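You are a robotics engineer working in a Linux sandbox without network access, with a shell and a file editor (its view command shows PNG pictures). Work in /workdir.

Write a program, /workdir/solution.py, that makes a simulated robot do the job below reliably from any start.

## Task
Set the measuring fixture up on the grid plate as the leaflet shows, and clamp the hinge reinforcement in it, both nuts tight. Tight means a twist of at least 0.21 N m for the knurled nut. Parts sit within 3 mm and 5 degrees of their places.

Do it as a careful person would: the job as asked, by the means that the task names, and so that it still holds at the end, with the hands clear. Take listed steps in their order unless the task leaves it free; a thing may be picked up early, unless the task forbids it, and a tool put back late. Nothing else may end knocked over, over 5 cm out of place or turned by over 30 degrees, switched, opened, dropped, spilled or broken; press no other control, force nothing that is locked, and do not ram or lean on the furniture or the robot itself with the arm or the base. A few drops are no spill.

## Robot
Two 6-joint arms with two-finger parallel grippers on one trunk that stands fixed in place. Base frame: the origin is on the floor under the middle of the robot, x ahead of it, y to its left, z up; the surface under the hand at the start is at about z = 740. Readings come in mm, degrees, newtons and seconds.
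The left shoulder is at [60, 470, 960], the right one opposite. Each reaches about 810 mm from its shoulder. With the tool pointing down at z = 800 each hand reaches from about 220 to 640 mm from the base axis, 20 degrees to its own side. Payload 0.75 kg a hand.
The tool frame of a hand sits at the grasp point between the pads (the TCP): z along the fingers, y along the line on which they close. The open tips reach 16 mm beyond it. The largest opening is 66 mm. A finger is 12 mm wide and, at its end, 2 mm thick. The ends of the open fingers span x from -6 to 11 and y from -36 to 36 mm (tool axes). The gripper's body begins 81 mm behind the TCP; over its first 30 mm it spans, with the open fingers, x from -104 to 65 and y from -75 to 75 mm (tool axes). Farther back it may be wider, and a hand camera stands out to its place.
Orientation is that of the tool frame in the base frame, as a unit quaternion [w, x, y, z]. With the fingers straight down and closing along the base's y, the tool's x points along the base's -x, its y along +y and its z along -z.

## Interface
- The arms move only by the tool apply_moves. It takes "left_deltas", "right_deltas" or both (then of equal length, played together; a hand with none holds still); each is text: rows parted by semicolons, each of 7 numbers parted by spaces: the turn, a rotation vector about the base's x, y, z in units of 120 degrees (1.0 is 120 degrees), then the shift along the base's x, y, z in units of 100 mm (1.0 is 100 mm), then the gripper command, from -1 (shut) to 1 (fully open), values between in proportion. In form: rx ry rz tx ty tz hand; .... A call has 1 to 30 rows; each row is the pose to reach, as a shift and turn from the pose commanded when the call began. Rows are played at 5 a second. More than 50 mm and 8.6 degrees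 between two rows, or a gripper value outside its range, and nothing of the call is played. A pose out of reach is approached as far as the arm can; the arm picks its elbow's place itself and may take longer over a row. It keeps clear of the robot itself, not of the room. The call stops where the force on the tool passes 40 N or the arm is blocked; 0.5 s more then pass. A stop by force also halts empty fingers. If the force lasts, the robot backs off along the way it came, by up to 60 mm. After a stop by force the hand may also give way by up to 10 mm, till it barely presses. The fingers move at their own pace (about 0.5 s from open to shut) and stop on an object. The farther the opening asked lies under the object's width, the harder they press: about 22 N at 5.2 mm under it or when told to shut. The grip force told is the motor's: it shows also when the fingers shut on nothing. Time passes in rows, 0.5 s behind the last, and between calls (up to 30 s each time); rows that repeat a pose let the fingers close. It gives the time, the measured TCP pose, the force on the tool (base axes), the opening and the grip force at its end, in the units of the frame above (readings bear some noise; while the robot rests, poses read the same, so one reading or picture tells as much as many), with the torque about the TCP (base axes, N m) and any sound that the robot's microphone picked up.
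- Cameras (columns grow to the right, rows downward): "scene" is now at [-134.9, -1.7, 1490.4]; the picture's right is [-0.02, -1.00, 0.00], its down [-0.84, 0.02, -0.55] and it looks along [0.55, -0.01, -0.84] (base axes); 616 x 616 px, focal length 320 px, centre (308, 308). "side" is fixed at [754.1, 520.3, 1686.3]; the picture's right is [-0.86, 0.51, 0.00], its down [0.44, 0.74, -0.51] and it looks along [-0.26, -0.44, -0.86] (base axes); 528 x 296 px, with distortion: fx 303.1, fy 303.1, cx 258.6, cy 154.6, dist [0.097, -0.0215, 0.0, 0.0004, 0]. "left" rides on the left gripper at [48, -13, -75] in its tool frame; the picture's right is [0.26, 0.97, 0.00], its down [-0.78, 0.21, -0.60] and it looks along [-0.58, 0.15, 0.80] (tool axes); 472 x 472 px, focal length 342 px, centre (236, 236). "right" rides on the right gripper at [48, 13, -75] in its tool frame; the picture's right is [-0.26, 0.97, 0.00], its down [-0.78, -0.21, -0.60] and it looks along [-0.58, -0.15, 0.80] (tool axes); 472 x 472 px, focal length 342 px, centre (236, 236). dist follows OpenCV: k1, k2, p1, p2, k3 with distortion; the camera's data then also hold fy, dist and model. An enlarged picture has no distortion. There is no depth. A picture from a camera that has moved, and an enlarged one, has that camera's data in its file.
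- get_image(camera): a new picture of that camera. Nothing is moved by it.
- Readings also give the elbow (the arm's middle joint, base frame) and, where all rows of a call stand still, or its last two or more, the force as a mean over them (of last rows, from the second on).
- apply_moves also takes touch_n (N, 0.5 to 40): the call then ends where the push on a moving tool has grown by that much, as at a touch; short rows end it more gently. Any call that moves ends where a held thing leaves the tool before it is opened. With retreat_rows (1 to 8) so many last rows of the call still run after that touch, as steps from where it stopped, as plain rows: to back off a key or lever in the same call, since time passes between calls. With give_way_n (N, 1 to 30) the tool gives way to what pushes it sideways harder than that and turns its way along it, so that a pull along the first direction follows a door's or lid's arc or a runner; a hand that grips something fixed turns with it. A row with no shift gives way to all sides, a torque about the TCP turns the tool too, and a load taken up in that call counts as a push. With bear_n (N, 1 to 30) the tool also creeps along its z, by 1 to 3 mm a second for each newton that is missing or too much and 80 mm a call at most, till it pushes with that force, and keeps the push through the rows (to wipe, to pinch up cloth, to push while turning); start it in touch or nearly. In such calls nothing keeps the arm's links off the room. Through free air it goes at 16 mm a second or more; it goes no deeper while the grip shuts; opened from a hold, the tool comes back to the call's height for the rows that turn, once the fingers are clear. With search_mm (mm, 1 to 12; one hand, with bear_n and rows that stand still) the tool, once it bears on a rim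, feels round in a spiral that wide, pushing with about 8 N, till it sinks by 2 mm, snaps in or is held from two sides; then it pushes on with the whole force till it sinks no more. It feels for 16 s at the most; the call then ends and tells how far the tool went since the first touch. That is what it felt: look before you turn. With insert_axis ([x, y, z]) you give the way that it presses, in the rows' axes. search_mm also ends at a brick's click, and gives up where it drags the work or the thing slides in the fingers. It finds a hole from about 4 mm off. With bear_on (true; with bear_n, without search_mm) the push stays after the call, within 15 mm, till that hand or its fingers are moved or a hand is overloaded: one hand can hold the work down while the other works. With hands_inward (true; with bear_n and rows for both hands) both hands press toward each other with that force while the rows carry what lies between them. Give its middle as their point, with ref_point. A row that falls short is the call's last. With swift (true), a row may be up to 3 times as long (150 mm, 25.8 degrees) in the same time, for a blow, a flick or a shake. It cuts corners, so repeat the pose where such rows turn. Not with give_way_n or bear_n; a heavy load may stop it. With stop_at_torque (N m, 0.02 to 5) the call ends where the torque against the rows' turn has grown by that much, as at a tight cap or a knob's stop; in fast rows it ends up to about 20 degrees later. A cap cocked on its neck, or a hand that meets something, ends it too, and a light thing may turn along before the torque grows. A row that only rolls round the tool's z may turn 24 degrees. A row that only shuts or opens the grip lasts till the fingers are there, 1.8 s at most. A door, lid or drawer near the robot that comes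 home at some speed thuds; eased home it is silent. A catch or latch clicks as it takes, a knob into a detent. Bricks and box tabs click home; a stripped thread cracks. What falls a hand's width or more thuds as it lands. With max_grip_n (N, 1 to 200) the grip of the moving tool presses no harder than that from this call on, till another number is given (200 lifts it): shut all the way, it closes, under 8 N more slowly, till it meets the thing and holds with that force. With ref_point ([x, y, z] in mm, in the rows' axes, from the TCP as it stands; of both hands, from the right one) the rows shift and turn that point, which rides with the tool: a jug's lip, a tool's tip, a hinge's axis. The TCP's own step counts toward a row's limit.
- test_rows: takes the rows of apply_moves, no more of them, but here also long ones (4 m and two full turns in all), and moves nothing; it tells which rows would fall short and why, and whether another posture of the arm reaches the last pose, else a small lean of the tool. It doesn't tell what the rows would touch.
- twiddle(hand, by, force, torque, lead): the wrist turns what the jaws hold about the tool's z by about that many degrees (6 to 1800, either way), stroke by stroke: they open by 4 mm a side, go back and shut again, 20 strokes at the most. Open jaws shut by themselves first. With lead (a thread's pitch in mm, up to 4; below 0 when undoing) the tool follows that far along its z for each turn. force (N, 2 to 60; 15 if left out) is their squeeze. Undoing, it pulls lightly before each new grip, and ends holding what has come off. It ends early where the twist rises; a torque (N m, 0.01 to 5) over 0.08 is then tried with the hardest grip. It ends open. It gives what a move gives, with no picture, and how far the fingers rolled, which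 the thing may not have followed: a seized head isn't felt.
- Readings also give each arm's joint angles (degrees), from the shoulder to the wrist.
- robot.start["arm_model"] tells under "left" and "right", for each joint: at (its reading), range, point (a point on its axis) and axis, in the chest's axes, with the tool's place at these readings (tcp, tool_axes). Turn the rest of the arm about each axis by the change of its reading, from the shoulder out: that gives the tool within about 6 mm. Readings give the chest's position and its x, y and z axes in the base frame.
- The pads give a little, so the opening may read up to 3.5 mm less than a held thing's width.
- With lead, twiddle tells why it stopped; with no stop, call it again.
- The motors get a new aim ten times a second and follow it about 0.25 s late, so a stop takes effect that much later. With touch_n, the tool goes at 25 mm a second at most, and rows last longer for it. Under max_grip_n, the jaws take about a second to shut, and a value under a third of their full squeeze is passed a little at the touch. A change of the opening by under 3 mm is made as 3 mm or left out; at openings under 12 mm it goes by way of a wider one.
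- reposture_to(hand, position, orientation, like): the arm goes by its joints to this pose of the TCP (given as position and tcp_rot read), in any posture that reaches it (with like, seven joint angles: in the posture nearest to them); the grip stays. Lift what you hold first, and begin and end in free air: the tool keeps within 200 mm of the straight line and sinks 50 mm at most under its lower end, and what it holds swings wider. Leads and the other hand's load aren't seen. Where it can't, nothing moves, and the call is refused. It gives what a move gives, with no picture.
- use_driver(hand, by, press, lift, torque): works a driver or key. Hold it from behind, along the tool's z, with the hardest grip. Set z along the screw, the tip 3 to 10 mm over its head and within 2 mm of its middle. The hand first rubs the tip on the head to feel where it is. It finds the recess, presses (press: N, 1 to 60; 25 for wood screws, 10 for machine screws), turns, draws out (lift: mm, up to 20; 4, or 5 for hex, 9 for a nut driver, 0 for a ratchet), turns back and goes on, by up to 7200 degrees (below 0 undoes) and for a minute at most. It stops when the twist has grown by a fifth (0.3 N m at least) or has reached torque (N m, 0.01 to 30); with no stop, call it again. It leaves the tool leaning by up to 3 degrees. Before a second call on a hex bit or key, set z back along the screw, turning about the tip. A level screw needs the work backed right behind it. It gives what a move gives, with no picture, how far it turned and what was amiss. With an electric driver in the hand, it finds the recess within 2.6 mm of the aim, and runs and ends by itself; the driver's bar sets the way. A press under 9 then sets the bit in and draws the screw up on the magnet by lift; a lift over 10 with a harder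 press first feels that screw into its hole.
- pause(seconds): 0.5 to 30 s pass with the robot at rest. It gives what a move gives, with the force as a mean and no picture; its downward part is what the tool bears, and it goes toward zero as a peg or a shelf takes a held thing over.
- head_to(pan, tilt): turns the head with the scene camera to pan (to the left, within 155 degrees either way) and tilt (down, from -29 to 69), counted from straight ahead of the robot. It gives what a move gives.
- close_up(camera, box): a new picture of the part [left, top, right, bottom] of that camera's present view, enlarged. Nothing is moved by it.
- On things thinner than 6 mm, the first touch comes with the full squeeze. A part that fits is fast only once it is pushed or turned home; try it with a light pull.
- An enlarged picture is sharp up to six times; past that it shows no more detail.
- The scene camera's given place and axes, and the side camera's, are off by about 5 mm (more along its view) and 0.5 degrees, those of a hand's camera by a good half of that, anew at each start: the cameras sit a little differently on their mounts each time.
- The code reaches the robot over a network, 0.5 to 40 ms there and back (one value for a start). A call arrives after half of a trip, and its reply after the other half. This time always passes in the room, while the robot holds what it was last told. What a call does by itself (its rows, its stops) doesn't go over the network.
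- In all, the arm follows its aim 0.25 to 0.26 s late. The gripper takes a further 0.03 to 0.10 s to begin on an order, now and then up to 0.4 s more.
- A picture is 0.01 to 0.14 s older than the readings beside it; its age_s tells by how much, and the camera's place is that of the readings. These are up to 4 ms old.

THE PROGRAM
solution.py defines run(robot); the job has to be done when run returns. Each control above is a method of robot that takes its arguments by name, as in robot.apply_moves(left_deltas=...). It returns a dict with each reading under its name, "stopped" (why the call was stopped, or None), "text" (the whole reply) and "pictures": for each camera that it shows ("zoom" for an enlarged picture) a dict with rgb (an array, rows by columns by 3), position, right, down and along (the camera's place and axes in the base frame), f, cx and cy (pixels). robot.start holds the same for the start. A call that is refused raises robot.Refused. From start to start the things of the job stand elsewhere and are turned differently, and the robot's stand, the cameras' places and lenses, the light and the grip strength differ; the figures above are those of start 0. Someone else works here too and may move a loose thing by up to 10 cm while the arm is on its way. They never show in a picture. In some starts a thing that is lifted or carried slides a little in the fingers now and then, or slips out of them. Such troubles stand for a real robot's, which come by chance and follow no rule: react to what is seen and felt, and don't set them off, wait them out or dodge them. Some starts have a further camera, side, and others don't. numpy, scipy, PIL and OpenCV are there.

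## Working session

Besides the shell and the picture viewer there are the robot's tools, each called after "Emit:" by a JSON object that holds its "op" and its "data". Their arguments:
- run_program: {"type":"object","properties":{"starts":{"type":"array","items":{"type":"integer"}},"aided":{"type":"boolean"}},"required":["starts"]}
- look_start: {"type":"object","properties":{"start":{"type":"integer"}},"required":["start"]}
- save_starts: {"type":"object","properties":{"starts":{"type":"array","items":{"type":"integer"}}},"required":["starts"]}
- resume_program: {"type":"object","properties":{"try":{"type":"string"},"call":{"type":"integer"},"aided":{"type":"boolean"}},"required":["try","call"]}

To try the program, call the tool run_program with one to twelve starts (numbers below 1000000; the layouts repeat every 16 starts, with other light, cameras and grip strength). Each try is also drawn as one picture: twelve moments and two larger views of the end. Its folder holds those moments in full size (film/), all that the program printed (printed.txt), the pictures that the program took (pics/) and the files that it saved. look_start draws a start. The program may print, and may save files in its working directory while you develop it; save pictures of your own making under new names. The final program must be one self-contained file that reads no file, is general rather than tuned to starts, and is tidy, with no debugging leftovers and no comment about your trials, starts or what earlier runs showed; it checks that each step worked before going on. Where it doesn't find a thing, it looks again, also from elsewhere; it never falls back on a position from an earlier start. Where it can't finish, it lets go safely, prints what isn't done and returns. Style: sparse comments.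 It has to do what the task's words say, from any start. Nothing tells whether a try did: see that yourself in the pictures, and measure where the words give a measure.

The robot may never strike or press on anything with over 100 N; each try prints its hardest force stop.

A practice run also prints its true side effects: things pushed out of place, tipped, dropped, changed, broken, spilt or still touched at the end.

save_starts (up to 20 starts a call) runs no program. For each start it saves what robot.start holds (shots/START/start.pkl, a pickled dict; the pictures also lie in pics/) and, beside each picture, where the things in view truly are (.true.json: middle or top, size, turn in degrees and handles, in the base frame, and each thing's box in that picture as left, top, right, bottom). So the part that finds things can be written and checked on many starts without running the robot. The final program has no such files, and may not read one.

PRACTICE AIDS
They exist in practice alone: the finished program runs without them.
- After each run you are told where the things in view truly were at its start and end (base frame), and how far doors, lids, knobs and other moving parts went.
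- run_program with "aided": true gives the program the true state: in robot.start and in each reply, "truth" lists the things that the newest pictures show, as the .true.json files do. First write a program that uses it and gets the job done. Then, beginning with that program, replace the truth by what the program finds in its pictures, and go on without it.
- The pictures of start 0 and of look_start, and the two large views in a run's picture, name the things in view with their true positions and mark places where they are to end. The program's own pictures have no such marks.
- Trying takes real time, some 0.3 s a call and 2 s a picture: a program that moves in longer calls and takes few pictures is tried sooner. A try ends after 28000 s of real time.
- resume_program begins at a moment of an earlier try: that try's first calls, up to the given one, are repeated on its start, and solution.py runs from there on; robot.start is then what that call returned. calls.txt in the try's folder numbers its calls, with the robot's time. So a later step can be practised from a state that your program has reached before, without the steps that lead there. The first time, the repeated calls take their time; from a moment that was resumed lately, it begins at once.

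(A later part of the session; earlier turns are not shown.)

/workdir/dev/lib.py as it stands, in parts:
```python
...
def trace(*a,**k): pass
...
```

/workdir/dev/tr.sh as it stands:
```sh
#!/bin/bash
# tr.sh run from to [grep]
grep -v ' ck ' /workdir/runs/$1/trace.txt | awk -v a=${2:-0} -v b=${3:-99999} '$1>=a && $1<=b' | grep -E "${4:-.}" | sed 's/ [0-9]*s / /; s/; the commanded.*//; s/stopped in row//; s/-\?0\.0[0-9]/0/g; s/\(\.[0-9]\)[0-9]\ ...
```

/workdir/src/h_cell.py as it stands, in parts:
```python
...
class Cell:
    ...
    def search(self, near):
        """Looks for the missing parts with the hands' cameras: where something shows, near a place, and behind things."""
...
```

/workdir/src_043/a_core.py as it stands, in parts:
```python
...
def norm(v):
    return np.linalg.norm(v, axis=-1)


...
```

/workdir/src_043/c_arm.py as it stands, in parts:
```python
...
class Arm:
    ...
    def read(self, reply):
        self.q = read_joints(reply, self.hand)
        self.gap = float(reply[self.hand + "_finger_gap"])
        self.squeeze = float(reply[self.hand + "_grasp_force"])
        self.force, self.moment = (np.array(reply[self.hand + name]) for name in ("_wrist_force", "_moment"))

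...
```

```bash
cd /workdir && for s in 19 24 28 30; do echo "== $s"; dev/tr.sh 046_start$s 0 9999 "INJECT|TROUBLE|STOP|hindrance|shove|found [1-9] |gone" | cut -c1-120 | cut -d' ' -f1- | uniq -f1 | head -48; done
```

```text
== 19
170 STOP  5 (right hand): the held thing left the tool
170 TROUBLE the right arm was stopped on its way
184 found 1 0 ((blue column [341 100 751] 90))
468 INJECT throw locating pin [531 -0.7 783] [24.6 2.6 0]
472 TROUBLE the locating pin is not where it was
522 INJECT throw locating pin [501 -14.0 783] [-4.7 -10.7 0]
526 TROUBLE the locating pin is not where it was
571 STOP  5 (right hand): the held thing left the tool
574 TROUBLE the locating pin has left the hand
589 gone rest pad [556 -3.1 790]
591 gone gold column [556 -3.1 768]
593 found 1 0 ((locating pin [586 -118 769] 90))
730 TROUBLE no way was found to take the locating pin
832 TROUBLE the locating pin is not where it was
869 TROUBLE the locating pin lies otherwise than thought
871 TROUBLE no way was found to take the locating pin
906 ===== shove locating pin 10 locating pin [-6.7 25.1 0]
909 TROUBLE the locating pin lies otherwise than thought
911 TROUBLE no way was found to take the locating pin
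== 24
108 INJECT slip gold column [408 271 831]
111 TROUBLE the gold column has left the hand
126 found 1 0 ((gold column [407 313 751] 90))
364 TROUBLE the locating pin lies otherwise than thought
366 TROUBLE the locating pin is not where it was
381 found 1 0 ((locating pin [330 210 751] 60))
494 TROUBLE the locating pin is not where it was
509 found 1 0 ((locating pin [574 -8.9 769] 90))
509 ===== shove locating pin 15.4 locating pin [13.0 -22.5 0]
511 TROUBLE the locating pin is not where it was
526 found 1 1 ((locating pin [445 193 777] 0))
587 TROUBLE the locating pin is not where it was
602 found 1 1 ((locating pin [445 196 771] 60))
620 TROUBLE the locating pin is not where it was
635 found 1 1 ((locating pin [444 199 771] 59))
685 ===== shove locating pin 3.9 locating pin [-44.4 -11.9 0]
688 TROUBLE the locating pin is not where it was
704 found 1 1 ((locating pin [445 196 771] 59))
736 ===== shove locating pin 4.4 locating pin [18.4 -18.4 0]
739 TROUBLE the locating pin is not where it was
755 found 1 1 ((locating pin [445 196 771] 59))
787 ===== shove locating pin 4.1 locating pin [-66.0 0 0]
790 TROUBLE the locating pin is not where it was
806 found 1 1 ((locating pin [445 196 771] 59))
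== 28
75 INJECT slip gold column [701 281 815]
78 TROUBLE the gold column has left the hand
93 found 1 0 ((gold column [680 355 751] 90))
272 INJECT throw rest pad [547 57.3 783] [-8.5 9.7 0]
289 gone rest pad [553 51.0 803]
289 found 1 0 ((rest pad [435 166 748] 59))
331 TROUBLE the rest pad lies otherwise than thought
382 INJECT throw rest pad [543 -114 803] [-13.3 -11.4 0]
386 TROUBLE the rest pad is not where it was
403 found 1 0 ((rest pad [327 -312 750] 0))
405 TROUBLE the rest pad lies otherwise than thought
652 INJECT hinge hinge reinforcement [543 -18.3 802] [12.2 9.2 0]
656 TROUBLE the hinge reinforcement is not where it was
677 STOP  5 (right hand): the force on the tool passed its limit at 40 N (the readings are from after the stop)
677 TROUBLE the right hand was stopped
679 STOP  8 (right hand): the force on the tool passed its limit at 40 N (the readings are from after the stop)
679 TROUBLE again the right hand was stopped
681 STOP  8 (right hand): the force on the tool passed its limit at 40 N (the readings are from after the stop)
681 TROUBLE again the right hand was stopped
683 TROUBLE again the right hand is held back
706 gone locating pin [506 -103 816]
735 STOP  8 (right hand): the force on the tool passed its limit at 40 N (the readings are from after the stop)
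735 TROUBLE the right hand was stopped
737 STOP  7 (right hand): the force on the tool passed its limit at 40 N (the readings are from after the stop)
737 TROUBLE again the right hand was stopped
739 TROUBLE again the right hand is held back
786 TROUBLE the locating pin is not where it was
== 30
62 ===== shove knurled nut 16.2 white spacer [33.5 -58.0 0]
335 INJECT slip blue column [636 99.2 855]
338 TROUBLE the blue column has left the hand
354 found 1 0 ((blue column [638 98.1 772] 0))
542 TROUBLE the rest pad lies otherwise than thought
711 TROUBLE the rest pad does not go in
769 INJECT throw rest pad [555 -144 803] [-3.9 14.0 0]
773 TROUBLE the rest pad is not where it was
788 found 1 0 ((rest pad [524 -71.6 767] 60))
803 INJECT throw rest pad [539 -165 803] [-19.2 -7.5 0]
819 gone rest pad [554 -158 818]
819 found 1 0 ((rest pad [403 -280 749] 90))
953 TROUBLE the locating pin is not where it was
1150 TROUBLE no way was found to take the locating pin
```

```bash
cd /workdir && cat src/f_find.py
```

```text
# ---------------------------------------------------------------- finding things

# Log colour against the plate's grey (red over green, blue over green, brightness), and its scatter.
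TONES = {"gold": ((0.2, -0.85, -0.75), (0.08, 0.2, 0.4)), "brass": ((0.2, -0.87, -0.75), (0.08, 0.2, 0.45)),
         "red": ((0.88, -0.2, -0.95), (0.22, 0.1, 0.42)), "blue": ((-0.43, 0.37, -0.85), (0.13, 0.16, 0.4)),
         "orange": ((0.62, -0.9, -0.58), (0.15, 0.3, 0.33)), "black": ((-0.07, -0.14, -1.62), (0.09, 0.11, 0.35)),
         "white": ((0, -0.09, 0), (0.035, 0.06, 0.26)), "grey": ((-0.04, -0.06, -0.28), (0.06, 0.08, 0.25)),
         "dark": ((0, -0.04, -0.7), (0.04, 0.06, 0.22))}
TELLING = {GOLD: ["gold"], BLUE: ["blue"], PAD: ["red"], PIN: ["grey"], BLACK_SPACER: ["black"], WHITE_SPACER: ["white"],
           HINGE: ["dark", "grey"], FINGER: ["orange"], NUT: ["brass"], SPHERE: ["black", "white"]}
CLOSELY = (5, 5, 1, 0.5, 0.5, 5)
SEEN = 0.3


def tones(rgb):
    logs = np.log(np.asarray(rgb, np.float32) + 6)
    return np.stack([logs[..., 0] - logs[..., 1], logs[..., 2] - logs[..., 1], logs.mean(-1)], -1)


def plate_tone(view, plate):
    uv = view.project(plate(GRID[:3, 1:].reshape(-1, 3) + [25, 25, 0]))
    return np.median(tones(sample(view.rgb, uv[None]))[0][view.inside(uv)], axis=0)


def table_tone(view, plate):
    """The table's colour against the plate's."""
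    uv = view.project(plate(box(np.arange(-130, 140, 20), (-195, -185, -175, 175, 185, 195), (-20,))))
    return np.median(tones(sample(view.rgb, uv[None]))[0][view.inside(uv)], axis=0) - plate_tone(view, plate)


def likeness(tone, colour, shade=0.0):
    """From 0 to 1; a tone may be darker by shade at no cost."""
    mean, scatter = TONES[colour]
    miss = tone - mean
    miss[..., 2] += np.clip(-miss[..., 2], 0, shade)
    return 1 / (1 + (norm(miss / scatter) / 2.4) ** 8)


def colour_match(shape, pose, view, hiding=()):
    """How well the view has the shape's colours where this pose puts them, from 0 to 1."""
    points = pose(shape.patches)
    uv = view.project(points)
    shows = (~shape.blocks(shape.skin, pose.local(view.pose.p)) & view.inside(uv)
             & ~hidden(points, view.pose.p, hiding))
    tone = tones(sample(view.rgb, uv[None]))[0] - view.grey
    picks = [(colour, shows & (shape.colours == colour)) for colour in TELLING.get(shape, shape.colours[:1])]
    return min([np.percentile(likeness(tone[pick], colour, view.shade), 40)
                for colour, pick in picks if pick.sum() > 3] or [0])


def bores_show(shape, pose, view, hiding=()):
    """1 if the bores that face the camera stand out from the faces around them, down to 0.5."""
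    marks = [1.0]
    for mouth, out in shape.bores:
        if unit(pose.local(view.pose.p) - mouth) @ out > 0.3 and not hidden(pose([mouth + out]), view.pose.p, hiding)[0]:
            inner, outer = (tones(sample(view.rgb, view.project(pose(circle(r, mouth)))[None]))[0] for r in (2.5, 7.5))
            marks.append(np.clip(np.percentile(norm(inner - np.median(outer, axis=0)), 70) / 0.4, 0, 1))
    return 0.5 + 0.5 * min(marks)


def holes_show(thing, view, known):
    """Whether a hole of the plate shows where a light thing would hide it."""
    for plate in (other for other in known if other.shape is PLATE and thing.shape in (PIN, WHITE_SPACER)):
        holes = plate.pose(HOLES)
        for hole in holes[hidden(holes, view.pose.p, [Thing(thing.shape, thing.pose, placed=True)])]:
            inner, outer = (tones(sample(view.rgb, view.project(circle(r, hole))[None]))[0, :, 2] for r in (2, 8))
            if np.percentile(outer, 15) - np.percentile(inner, 70) > 0.3:
                return True
    return False


def resting(shape, R, xy, level):
    """The pose with these axes in which the shape rests on a level, its middle over xy."""
    return Pose([*(np.asarray(xy)[:2] - (R @ shape.middle)[:2]), level - (shape.corners @ R[2]).min()], R)


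def lying(shape):
    return ry(85.6 if shape is SPHERE else 90)


def stances(shape):
    """The ways in which a part can rest on a flat top."""
    if shape is HINGE:
        return [rz(yaw) for yaw in range(0, 360, 6)]
    if shape is FINGER:
        return [rz(yaw) @ R for yaw in range(0, 360, 10) for R in (np.eye(3), rx(90))]
    ends = [np.eye(3)] + [rx(180)] * (shape in (GOLD, BLUE, PAD, NUT))
    ends += [rz(yaw) @ ry(59.5) for yaw in range(0, 360, 15) if shape in (PAD, PIN)]
    return ends + [rz(yaw) @ lying(shape) for yaw in range(0, 180 if shape in REVERSIBLE else 360, 12)]


def leanings(shape):
    """The ways in which a part can lie with one end propped up."""
    tips = ([rx(pitch) for pitch in (-10, -5, 5, 10)] + [ry(-12), ry(12)] if shape is HINGE else
            [ry(pitch) for pitch in (-24, -12, 12, 24)] if shape is FINGER else
            [ry(90 + pitch) for pitch in (-50, -36, -24, -12, 12, 24, 36, 50)])
    return [rz(yaw) @ tip for yaw in range(0, 360, 6 if shape is HINGE else 12) for tip in tips]


def cocked(shape, seat):
    """The ways in which a peg can hang in the mouth of its hole."""
    return [seat.raised(PEGS[shape]) * Pose(R=rz(yaw) @ ry(12)) * Pose(-4 * UP) for yaw in range(0, 360, 45) if shape in PEGS]


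def leans(pose):
    return min(abs(pose.lean - rest) for rest in (0, 90, 180)) > 4.9


def levels_at(point, things):
    """The heights of the flat tops on which a part could rest at this place, the lowest first."""
    tops = [(thing.pose.p[2] + top, thing) for thing in things for top in thing.shape.tops]
    tops = [(top, thing) for top, thing in tops if thing.distance(np.r_[point[:2], top - 1]) < 0]
    return [TABLE] * all(thing.shape is HINGE for _, thing in tops) + sorted(top for top, _ in tops)


def paint(mask, view, thing, grow, value):
    for solid in thing.shape.solids:
        points = thing.pose(solid.corners)
        if view.pose.local(points)[:, 2].min() > 5:
            hull = cv2.convexHull(view.project(points).round().astype(np.int32))
            cv2.fillConvexPoly(mask, hull, value)
            cv2.polylines(mask, [hull], True, value, max(1, int(2 * grow)))


def seeds(view, shapes, known):
    """Pixels at which something of a shape's colour stands out that no known thing accounts for."""
    scale = view.f / max(norm(view.on_level(view.size / 2, TABLE) - view.pose.p), 100)
    factor = min(1.0, 0.7 / scale)
    small = copy.copy(view)
    small.rgb = cv2.resize(view.rgb, None, fx=factor, fy=factor, interpolation=cv2.INTER_AREA)
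    small.f, small.centre, scale = view.f * factor, (view.centre + 0.5) * factor - 0.5, scale * factor
    tone = cv2.GaussianBlur(tones(small.rgb), (0, 0), 0.7)
    floor = small.on_level(np.dstack(np.meshgrid(np.arange(tone.shape[1]), np.arange(tone.shape[0]))), TABLE)
    free = ((floor[..., 0] > 205) & (floor[..., 0] < 930) & (abs(floor[..., 1]) < 740)).astype(np.uint8)
    tops = np.zeros_like(free)
    for thing in known:
        paint(free, small, thing, 2.5 * scale, 0)
    for thing in known:
        if len(thing.shape.holes):
            corners = thing.shape.solids[0].corners
            rim = thing.pose(corners[corners[:, 2] == thing.shape.height] * [0.96, 0.97, 1])
            cv2.fillConvexPoly(tops, cv2.convexHull(small.project(rim).round().astype(np.int32)), 1)
            for hole in thing.pose(thing.shape.holes):
                cv2.fillConvexPoly(tops, small.project(circle(7, hole)).round().astype(np.int32), 0)
    for thing in sorted(known, key=lambda thing: thing.shape is not HINGE):
        if not len(thing.shape.holes):
            paint(tops, small, thing, 2.5 * scale, int(thing.shape is HINGE and thing.placed))
    ground = tones(cv2.medianBlur(small.rgb, int(45 * scale) | 1))
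    unlike = norm((tone - view.grey - view.table) / [0.04, 0.05, 0.5])
    bare = cv2.erode((unlike < 1).astype(np.uint8), np.ones((7, 7)))
    table = np.zeros_like(free)
    if bare.any():
        cv2.fillConvexPoly(table, cv2.convexHull(cv2.findNonZero(bare)), 1)
    odd = np.clip(unlike - 1, 0, 1) * free * table + np.clip(norm((tone - ground) / [0.06, 0.08, 0.07]) - 1, 0, 1) * tops
    for shape in shapes:
        blobs = cv2.GaussianBlur((odd * likeness(tone - view.grey, TELLING[shape][0])).astype(np.float32), (0, 0), 6 * scale)
        peaks = (blobs == cv2.dilate(blobs, np.ones((int(24 * scale) | 1,) * 2))) & (blobs > 0.2)
        for row, col in np.argwhere(peaks):
            yield shape, (np.array([col, row]) + 0.5) / factor - 0.5, blobs[row, col]


def upright_like(pose, shape, like):
    """The same pose of a turned part, spun about its own axis to be nearest to another."""
    if not isinstance(shape, Turned):
        return pose
    return Pose(pose.p, between(like.R[:, 2], pose.R[:, 2]) @ like.R)


def apart(shape, a, b):
    """The distance and the angle between two poses of a part."""
    return norm(a(shape.middle) - b(shape.middle)), norm(turn_of(upright_like(a, shape, b).R @ b.R.T))


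def agree(shape, a, b):
    distance, angle = apart(shape, a, b)
    return distance < 2.5 and angle < 3.2


def judge(shape, pose, view, known, spread=(5, 5, 0.3, 0.2, 0.2, 5)):
    """Sharpens a pose in a view, and rates it by edges and colour."""
    if isinstance(shape, Turned) and 45 < pose.lean < 135:
        spread = (*spread[:5], 8)
    if leans(pose):
        spread = (5, 5, 2, 4, 4, 6)
    elif shape is SPHERE and in_hole(shape, pose):
        spread = (*spread[:3], 1.5, 1.5, 5)
    part = chip(view, pose(shape.middle), shape.size + 6, 2.5 if shape.size > 60 else 5)
    near = [thing for thing in known if norm(thing.middle - pose(shape.middle)) < thing.shape.size + shape.size + 150]
    pose, score, _ = refine(shape, pose, [part], spread, near)
    score *= max(colour_match(shape, pose, part, near), view.glare) * bores_show(shape, pose, part, near)
    score *= 0.3 if holes_show(Thing(shape, pose), part, near) else 1
    return Thing(shape, pose, score, depth=PEGS[shape] if in_hole(shape, pose) else 0)


def find_near(thing, view, known, reach):
    """The thing as a close view shows it, within reach of where it was."""
    pose = slide(thing.shape, thing.pose, chip(view, thing.middle, thing.shape.size + reach, 1.6), reach, known)[1]
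    return judge(thing.shape, judge(thing.shape, pose, view, known).pose, view, known, CLOSELY)


def find_hinge(near, view, known, reach):
    """The hinge reinforcement however it has come down within reach of a pose; its block shows best."""
    part = chip(view, near(HINGE.middle), HINGE.size + reach, 1.3)

    def best(shape, poses, reach, count):
        slid = sorted((slide(shape, pose, part, reach, known) for pose in poses), key=lambda item: -item[0])
        return [pose for _, pose in slid[:count]]

    rough = best(BLOCK, [near * Pose(R=rz(yaw) @ ry(tip)) for yaw in range(-42, 43, 6) for tip in (-15, 0, 15)], reach, 1)[0]
    pivot, poses = rough(BLOCK.middle), [rough]
    for step in (5, 2.5, 1.2):
        turns = [turn(vector) for vector in box(*[(-step, 0, step)] * 3)]
        poses = best(HINGE, [pose.turned(R, pivot).shifted(depth * step * unit(pivot - view.pose.p))
                             for pose in poses for R in turns for depth in (-2, 0, 2)], 1, 3)
    seen = [judge(HINGE, refine(HINGE, pose, [part], (3, 3, 3, 2, 2, 2), known)[0], view, known) for pose in poses]
    return max(seen, key=lambda thing: thing.score)


def key_point(shape):
    return shape.skin[shape.colours == TELLING[shape][0]].mean(0)


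def explain(shape, pixel, view, known, propped=False):
    """The best pose of a shape whose key point shows at about this pixel; if need be, propped up on something."""
    key = key_point(shape)
    centre = view.on_level(pixel, PLATE_TOP)
    near = [thing for thing in known if thing.distance(centre) < shape.size + 70]
    part, found = chip(view, centre, 1.3 * shape.size + 25, 1.0 if shape is HINGE else 1.6), []
    tops = [thing.pose.p[2] + top for thing in near for top in thing.shape.tops]
    levels = {TABLE} | {top for top in tops if top in levels_at(view.on_level(pixel, top + 12), near)}
    for level, R in itertools.product(levels, leanings(shape) if propped else stances(shape)):
        pose = resting(shape, R, centre, level)
        pose = pose.shifted(view.on_level(pixel, pose(key)[2]) - pose(key))
        score, pose = slide(shape, pose, part, 10 + 0.15 * shape.size, near)
        foot = pose(shape.corners[(shape.corners @ R[2]).argmin()] if propped else shape.middle)
        if level in levels_at(foot, near):
            found.append((score, pose))
    for hole in np.vstack([thing.pose(thing.shape.holes) for thing in known]) if shape in PEGS and not propped else ():
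        pose = Pose(hole - UP * PEGS[shape])
        if norm(view.on_level(pixel, pose(key)[2]) - pose(key)) < 20:
            score, pose = slide(shape, pose, part, 2, near)
            found.append((score + 0.1, pose))

    def possible(thing):
        solid = [other for other in near if not (len(other.shape.holes) and in_hole(shape, thing.pose))]
        upper = thing.pose(shape.skin)[thing.pose(shape.skin)[:, 2] > thing.middle[2] - 4]
        return (not any(overlaps(thing, other, 5) for other in solid)
                and (not propped or any(other.distance(upper).min() < 8 for other in near)))

    def whole(pose):
        return min(share_shown(Thing(shape, pose), view, near) / 0.7, 1) ** 0.4

    found = [(score * bores_show(shape, pose, part) * (1 if pose.lean < 5 else 0.85), pose) for score, pose in found]
    found = [(score * whole(pose), pose) for score, pose in sorted(found, key=lambda item: -item[0])[:30]]
    best = [(score, pose) for score, pose in sorted(found, key=lambda item: -item[0])[:12] if possible(Thing(shape, pose))][:4]
    if shape is HINGE:
        best = [max((slide(shape, pose.nudged([0, 0, 0, 0, 0, yaw]), part, 5, near) for yaw in range(-4, 5)),
                    key=lambda item: item[0]) for _, pose in best[:2]]
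    rated = [judge(shape, pose, view, known) for score, pose in best if score > 0.7 * best[0][0] > 0.12]
    return max(rated, key=lambda thing: thing.score * whole(thing.pose) - 0.08 * (thing.pose.lean > 5), default=Thing(shape, Pose(), 0.0))


def in_hole(shape, pose):
    return shape in PEGS and pose.lean < 8 and abs(pose.p[2] + PEGS[shape] - PLATE_TOP - 1) < 3


def overlaps(a, b, depth=2.5):
    return (norm(a.middle - b.middle) < a.shape.size + b.shape.size
            and min(a.distance(b.pose(b.shape.skin)).min(), b.distance(a.pose(a.shape.skin)).min()) < -depth)


def discover(views, wanted, known, least=0.33, propped=False):
    """Finds the wanted shapes (a list with repeats) among the known things."""
    wanted, found, rated = list(wanted), [], []
    starts = [(*seed, view) for view in views for seed in seeds(view, set(wanted), known)]
    for shape, pixel, _, view in sorted(starts, key=lambda start: (-start[0].size, -start[2])):
        point, sure = view.on_level(pixel, TABLE), [thing for thing, _ in rated if thing.score > 0.55]
        margins = {v: min(*v.project(point), *(v.size - v.project(point))) / v.f for v in views}
        if (margins[view] > 0.5 * max(margins.values()) and not hidden(point[None], view.pose.p, sure)[0]
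                and sum(thing.shape is shape and thing.score > 0.62 for thing in sure) < wanted.count(shape)):
            rated.append((explain(shape, pixel, view, known, propped), view))
    while rated:
        thing, view = rated.pop(int(np.argmax([thing.score * thing.shape.size ** 0.1 for thing, _ in rated])))
        if thing.score < least or thing.shape not in wanted or any(overlaps(thing, other) for other in found):
            continue
        thing.score = min(thing.score, judge(thing.shape, thing.pose, view, known + found).score + 0.1)
        if thing.score >= least and share_shown(thing, view, known + found) > 0.3:
            found.append(thing)
            wanted.remove(thing.shape)
    return found


def share_shown(thing, view, hiding):
    """The share of a thing's outline that lies in the view and that nothing hides."""
    whole = thing.shape.edges(thing.pose.local(view.pose.p))
    points = np.vstack([part[0] for part in whole])
    points = thing.pose(points[~thing.shape.blocks(points, thing.pose.local(view.pose.p))])
    return np.mean(view.inside(view.project(points), 3) & ~hidden(points, view.pose.p, hiding))


def locate(shape, near, view, reach, yaws):
    """Finds a big thing that stands within reach of a pose."""
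    part = chip(view, near(shape.middle), shape.size + reach, 1.0)
    tried = [slide(shape, near * Pose(R=rz(yaw)), part, reach) for yaw in yaws]
    pose = max(tried, key=lambda item: item[0])[1]
    pose, score, _ = refine(shape, pose, [part], (10, 10, 0.3, 0.1, 0.1, 3))
    return Thing(shape, pose, score)
```

```bash
cd /workdir && dev/tr.sh 046_start24 330 530 "" | grep -v -E "settle|in hand|span" | cut -c1-110; dev/tr.sh 046_start30 925 975 "" | grep -v -E "settle|in hand|span" | cut -c1-110
```

```text
338 enter [0 0 0] [-0.2 -1.4 -5.2] 0.1 0.4
341 home [0 -1.9 0.2] 0.1 0.2 [0.2 -0.9 6.3]
342 centre 0 [1.6 0.6 -0.4] [-0.6 0.2 0]
343 centre 0 [0.5 -0.3 0.1] [-0.6 0.2 0]
344 centre 0 [0.2 -0.5 0.2] [-0.6 0.2 0]
345 centre 0 [-0.3 0.2 0.2] [-0.6 0.2 0]
347 centre 1 [0.7 0.5 0.1] [0.3 0.3 -0.2]
348 centre 1 [0.3 0.7 0] [0.3 0.3 -0.2]
349 centre 1 [0 0 -0.2] [0.3 0.3 -0.2]
350 centre 2 [0.6 0.3 0] [0.9 0.7 0]
351 centre 2 [-0.1 -0.4 -0.3] [0.9 0.7 0]
352 centre 2 [-0.3 -0.6 -0.4] [0.9 0.7 0]
353 centre 2 [-0.2 -0.8 -0.1] [0.9 0.7 0]
355 centre 3 [0.1 -0.2 0] [1.2 1.1 0]
358 look [0 0.3 -0.4] -0.1 0.9
362 ===== locating pin 0.8 ((left 5)) 0
364 look [3.8 11.2 -5.6] 0 0.3
364 TROUBLE the locating pin lies otherwise than thought
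364 ===== locating pin 3.0 ((left 55)) 0
366 look [15.8 13.3 0] -0.8 0.2
366 TROUBLE the locating pin is not where it was
369 inspect locating pin [-5.9 5.2 9.2] 135.3 12.9 0.2
381 found 1 0 ((locating pin [330 210 751] 60))
381 ===== locating pin 2.5 ((left 50)) 0
383 look [-0.4 0 0.5] -1.3 0.5
386 look [0 -0.2 0.3] 0 0.6
392 grasp [0.9 -0.3 12.2] 16.8 25.9
406 enter [0 0 0] [-1.0 -0.3 -4.6] 0.4 0.5
412 home [-0.4 1.4 2.3] 2.1 9.2 [-0.3 1.9 10.6]
413 centre 0 [-0.5 0 -2.3] [0.7 0 0]
414 centre 0 [-0.7 0.6 -2.4] [0.7 0 0]
415 centre 0 [-0.6 0.7 -2.3] [0.7 0 0]
416 centre 0 [-0.3 0.4 -2.1] [0.7 0 0]
418 centre 1 [-0.2 0 -1.9] [0.7 -0.3 0]
421 look [1.2 0.3 5.2] 1.3 0.6
425 ===== locating pin 1.2 ((left 20)) 0
427 look [-0.2 -0.3 0] 0 0.6
430 look [-0.1 0 -0.2] -0.4 0.5
434 grasp [6.1 -0.7 11.9] 16.8 26.4
437 wide 0.2 0.3 (2.2 5.13)
437 adapted 1.0 10.9
447 enter [0 0 0] [0.2 0.3 -4.5] 0.1 0
453 home [0.8 1.1 1.9] 0.5 8.1 [0.5 -0.1 12.9]
454 centre 0 [-0.4 0.2 -2.0] [0.8 -0.2 0]
457 look [0.5 -0.6 5.4] -45.0 0.6
461 ===== locating pin 1.3 ((left 15)) 0
463 look [-0.1 0.3 0.6] 42.6 0.4
466 look [0 -0.4 -0.2] 0.8 0.5
476 grasp [2.7 -0.1 10.3] 16.8 25.8
485 enter [0 0 0] [0 0.4 -4.1] 0.1 1.7
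490 home [1.4 -0.6 2.5] 0.3 7.1 [-1.5 1.8 11.4]
491 centre 0 [-0.3 0.2 -2.5] [1.0 -0.4 0]
494 look [-4.5 4.6 0.3] -0.4 0.2
494 TROUBLE the locating pin is not where it was
497 inspect locating pin [-5.2 4.3 7.8] 179.9 18.2 0.2
509 found 1 0 ((locating pin [574 -8.9 769] 90))
509 ===== shove locating pin 15.4 locating pin [13.0 -22.5 0]
511 look [27.3 -16.6 0.1] 6.7 0
511 TROUBLE the locating pin is not where it was
514 inspect locating pin [-5.5 4.8 8.4] 135.2 13.2 0.2
526 found 1 1 ((locating pin [445 193 777] 0))
528 inspect locating pin [-2.6 -0.4 -0.3] 0.1 0 0.2
530 inspect locating pin [-6.6 4.7 9.9] -179.3 20.2 0.2
928 grasp [1.4 -0.9 9.2] 16.5 33.0
940 enter [0 0 0] [-0.3 -0.8 -4.8] 0.3 0
949 home [0.8 1.1 0.9] 0.2 7.5 [9.1 6.9 12.4]
950 centre 0 [0.3 0 -0.9] [1.5 0.8 0]
953 look [-3.8 -3.8 0.2] -0.7 0.1
953 TROUBLE the locating pin is not where it was
956 inspect locating pin [-4.5 -4.1 6.8] -90.1 19.4 0.2
968 found 0 0 ()
970 inspect locating pin [-5.5 -4.2 8.0] -134.8 13.7 0.2
```

```bash
cd /workdir && cat > dev/st7.py <<'E'
import sys,re,glob
import numpy as np
def nums(s): return [float(x) for x in re.findall(r'-?\d+\.?\d*',s)]
rows=[]
for f in sorted(sum((glob.glob('/workdir/runs/%s_*/trace.txt'%p) for p in sys.argv[1:]),[])):
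    L=open(f).read().splitlines(); run=f.split('/')[-2]; head=''
    for i,l in enumerate(L):
        w=l.split()
        if w[2]=='=====': head=l
        if w[2]=='home' and i+1<len(L) and ' centre ' in L[i+1]:
            h=nums(l.split('home')[1]); cs=[]; j=i+1
            while ' centre ' in L[j] or 'in hand' in L[j] or 'wide' in L[j]:
                if ' centre ' in L[j]: cs.append(nums(L[j].split('centre')[1]))
                j+=1
            while j<len(L) and not re.search(' look | hidden |TROUBLE',L[j]): j+=1
            k=nums(L[j].split('look')[1]) if ' look ' in L[j] else [0,0,0,0,1]
            res='LOST' if k[-1]<.3 else 'HIGH' if np.linalg.norm(k[:3])>2.5 else 'ok'
            rows.append((run,w[0],'pin' if 'pin' in head else 'pad',head.split('((')[-1].split('))')[0][-12:],h[:3],h[3],h[4],cs[-1][1:4],cs[-1][4:6],len(cs),res))
print(len(rows),{r:sum(x[-1]==r for x in rows) for r in('ok','HIGH','LOST')})
for r in rows:
    if r[-1]!='ok' or r[6]>3: print(*r)
print('lead hist',np.histogram([r[6] for r in rows],[-1,1,2,3,5,7,20])[0])
E
python3 dev/st7.py 043 046
```

```text
0 {'ok': 0, 'HIGH': 0, 'LOST': 0}
lead hist [0 0 0 0 0 0]
```

```bash
cd /workdir && sed -i "s/if w\[2\]=='home' and i+1<len(L) and ' centre ' in L\[i+1\]:/if w[2]=='home' and i+2<len(L) and ' centre ' in L[i+1]+L[i+2] and '=====' not in L[i+1]:/" dev/st7.py && python3 dev/st7.py 043 046
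```

```text
101 {'ok': 96, 'HIGH': 2, 'LOST': 3}
043_start45 358 pin left 55 [2.1, 1.8, 1.4] 0.94 7.46 [0.09, -0.3, -0.6] [1.0, -1.4] 5 ok
043_start50 302 pin left 55 [-0.3, 2.2, 0.4] 3.06 6.19 [-0.4, 0.1, -0.3] [0.02, -1.7] 9 ok
043_start53 322 pad right 20 [-0.5, -1.1, 0.2] 0.7 1.38 [0.07, 0.2, 2.4] [0.4, 0.3] 5 LOST
043_start55 354 pin left 40 [1.0, 0.9, 1.1] 1.27 7.72 [0.4, 0.0, -1.1] [0.7, -1.2] 1 ok
046_start23 365 pin left 40 [1.4, 3.1, 2.5] 0.88 9.02 [0.4, -0.1, -1.6] [1.3, -1.0] 12 ok
046_start24 412 pin left 50 [-0.4, 1.4, 2.3] 2.15 9.23 [-0.2, 0.09, -1.9] [0.7, -0.3] 5 HIGH
046_start24 453 pin left 20 [0.8, 1.1, 1.9] 0.57 8.1 [-0.4, 0.2, -2.0] [0.8, -0.2] 1 HIGH
046_start24 490 pin left 15 [1.4, -0.6, 2.5] 0.38 7.1 [-0.3, 0.2, -2.5] [1.0, -0.4] 1 LOST
046_start28 464 pad right 50 [1.5, -1.2, 1.8] 2.27 7.31 [-0.4, -0.1, -1.5] [0.8, 1.2] 1 ok
046_start29 485 pin left 55 [2.6, 1.6, 1.1] 1.6 7.58 [-0.2, -0.09, -0.3] [0.9, -2.2] 9 ok
046_start30 852 pad right 55 [1.5, 2.5, 1.6] 0.91 7.84 [0.1, -0.4, -0.9] [0.5, -0.2] 13 ok
046_start30 949 pin right 10 [0.8, 1.1, 0.9] 0.21 7.54 [0.3, 0.04, -0.9] [1.5, 0.8] 1 LOST
046_start31 693 pin right 40 [0.01, 0.3, -0.2] 0.73 3.3 [-0.01, -0.1, -0.3] [0.9, 1.4] 5 ok
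lead hist [75 11  3  1  1 10]
```

```bash
cd /workdir && cat dev/views.py; sed -n '/^def turned/,/^$/p;/^GOLD/,/^HINGE/p' src/d_shapes.py | head -50; S=330 C=4 python3 dev/views.py 046_start24:407,413,421,427,448,457,463,491 >/dev/null
```

```text
"""views.py run:n,n,... ... : traced views with overlays -> tmp/a.png"""
from lib import *
ims=[]; size=int(os.environ.get('S',300))
for a in sys.argv[1:]:
    run,ns=a.split(':'); V=[l for l in load(run) if l[0]=='view']
    for n in ns.split(','):
        for l in V:
            if l[1].split()[0]==n:
                d=dict(l[2]); d['rgb']=cv2.imdecode(d.pop('jpg'),1); v=mkview(d)
                ims.append(label(overlay(v,[Thing(SH[s],p) for s,p in l[3]],size,flip=v.pose.R[2,1]>0),run[:3]+'_'+run[9:]+' '+' '.join(l[1].split()[::2][:2])))
save('a.png',grid(ims,min(len(ims),int(os.environ.get('C',4)))))
GOLD, BLUE = column("gold column", "gold", 44), column("blue column", "blue", 64)
PAD = Turned("rest pad", [("red", drum(4, 0, 10, 1.5)), ("red", drum(9, 10, 20, 0, 0.8))])
PIN = Turned("locating pin", [("grey", drum(4, 0, 10, 1.5)), ("grey", drum(9, 10, 20)),
                              ("grey", [(5, 20), (5, 23), (1.5, 33)])])
SPHERE = Turned("reference sphere", [("black", drum(5, 0, 14, 1.5)), ("black", drum(9, 14, 32, 0, 1)),
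                                     ("black", drum(4, 32, 48))], ball=(12.5, 59))
BLACK_SPACER, WHITE_SPACER = sleeve("black spacer", "black", 10, 42, 0.5), sleeve("white spacer", "white", 10, 62, 0.5)
NUT = Turned("knurled nut", [("brass", drum(9, 0, 4)), ("brass", drum(14, 4, 15.7))], [(5, 15.7), (5, 0)])
FINGER, HINGE, BLOCK = clamp_finger(), hinge_reinforcement(), Shape("block", *hinge_block())
RACKS = {rack("wide rack", (-30, 30), (-60, 0, 60), (55, 85)): (60, 300),
         rack("narrow rack", (0,), (-75, -25, 25, 75), (20, 95)): (-70, 300)}
LEAFLET = Shape("leaflet", [Solid(np.vstack([box((-3, 160), (-210, 210), (0,)), box((148,), (-210, 210), (260,))]), "white")],
                [loop((-3, -210, 0), (-3, 210, 0), (148, 210, 260), (148, -210, 260))], 8.0)
PARTS = {GOLD: 2, BLUE: 2, PAD: 2, PIN: 2, BLACK_SPACER: 1, WHITE_SPACER: 1, HINGE: 1, FINGER: 2, NUT: 2, SPHERE: 2}
PEGS = {GOLD: 14, BLUE: 14, SPHERE: 14, PAD: 10, PIN: 10}
MASSES = {HINGE: 0.33, SPHERE: 0.1}
REVERSIBLE = (BLACK_SPACER, WHITE_SPACER, FINGER)
STUDS = {"left": GRID[3, 1] + UP * 62, "right": GRID[3, 4] + UP * 82}
PLATE = Shape("plate", [Solid(box((-100, 100), (-150, 150), (-20, 0))), Solid(box((-11, 11), (-172, 172), (-20, -8)))],
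              step=30.0, holes=HOLES, tops=(0,))
BODY = Shape("robot", [Solid(box((0, 192), (-620, 620), (700, 882)))], step=100.0)
STUD = Turned("stud", [("grey", [(4, -82), (4, 0)])])
JAW = Shape("jaw", [Solid(np.vstack([box((x0, x1), (0, thick), (z,)) for z, x0, x1, thick in (
    (16, -2, 7, 2.5), (-10, -11, 14, 12), (-52, -27, 27, 22), (-72, -22, 22, 22))]))], step=1.7)
PALM = {hand: Shape("palm", [Solid(box((-23, 23), (-75, 75), (-97, -72))), Solid(box((-42, 18), (-38, 38), (-140, -97))),
                             Solid(box((-112, -42), (-24, 24), (-140, -92))),
                             Solid(CAMERA[hand](box((-8.5, 8.5), (-8.5, 8.5), (-17, 0)))),
                             Solid(box((-24, 24), (-24, 24), (-230, -140)))], step=3.6) for hand in SIDE}


@dataclass(eq=False)
class Thing:
    shape: Shape
    pose: Pose
    score: float = 1.0
    placed: bool = False
    depth: float = 0.0
    vouched: bool = False

    @property
    def middle(self):
        return self.pose(self.shape.middle)

    @property
    def loose(self):
        return self.shape in PARTS and not self.placed

    def distance(self, points):
        return self.shape.distance(self.pose.local(points))
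```

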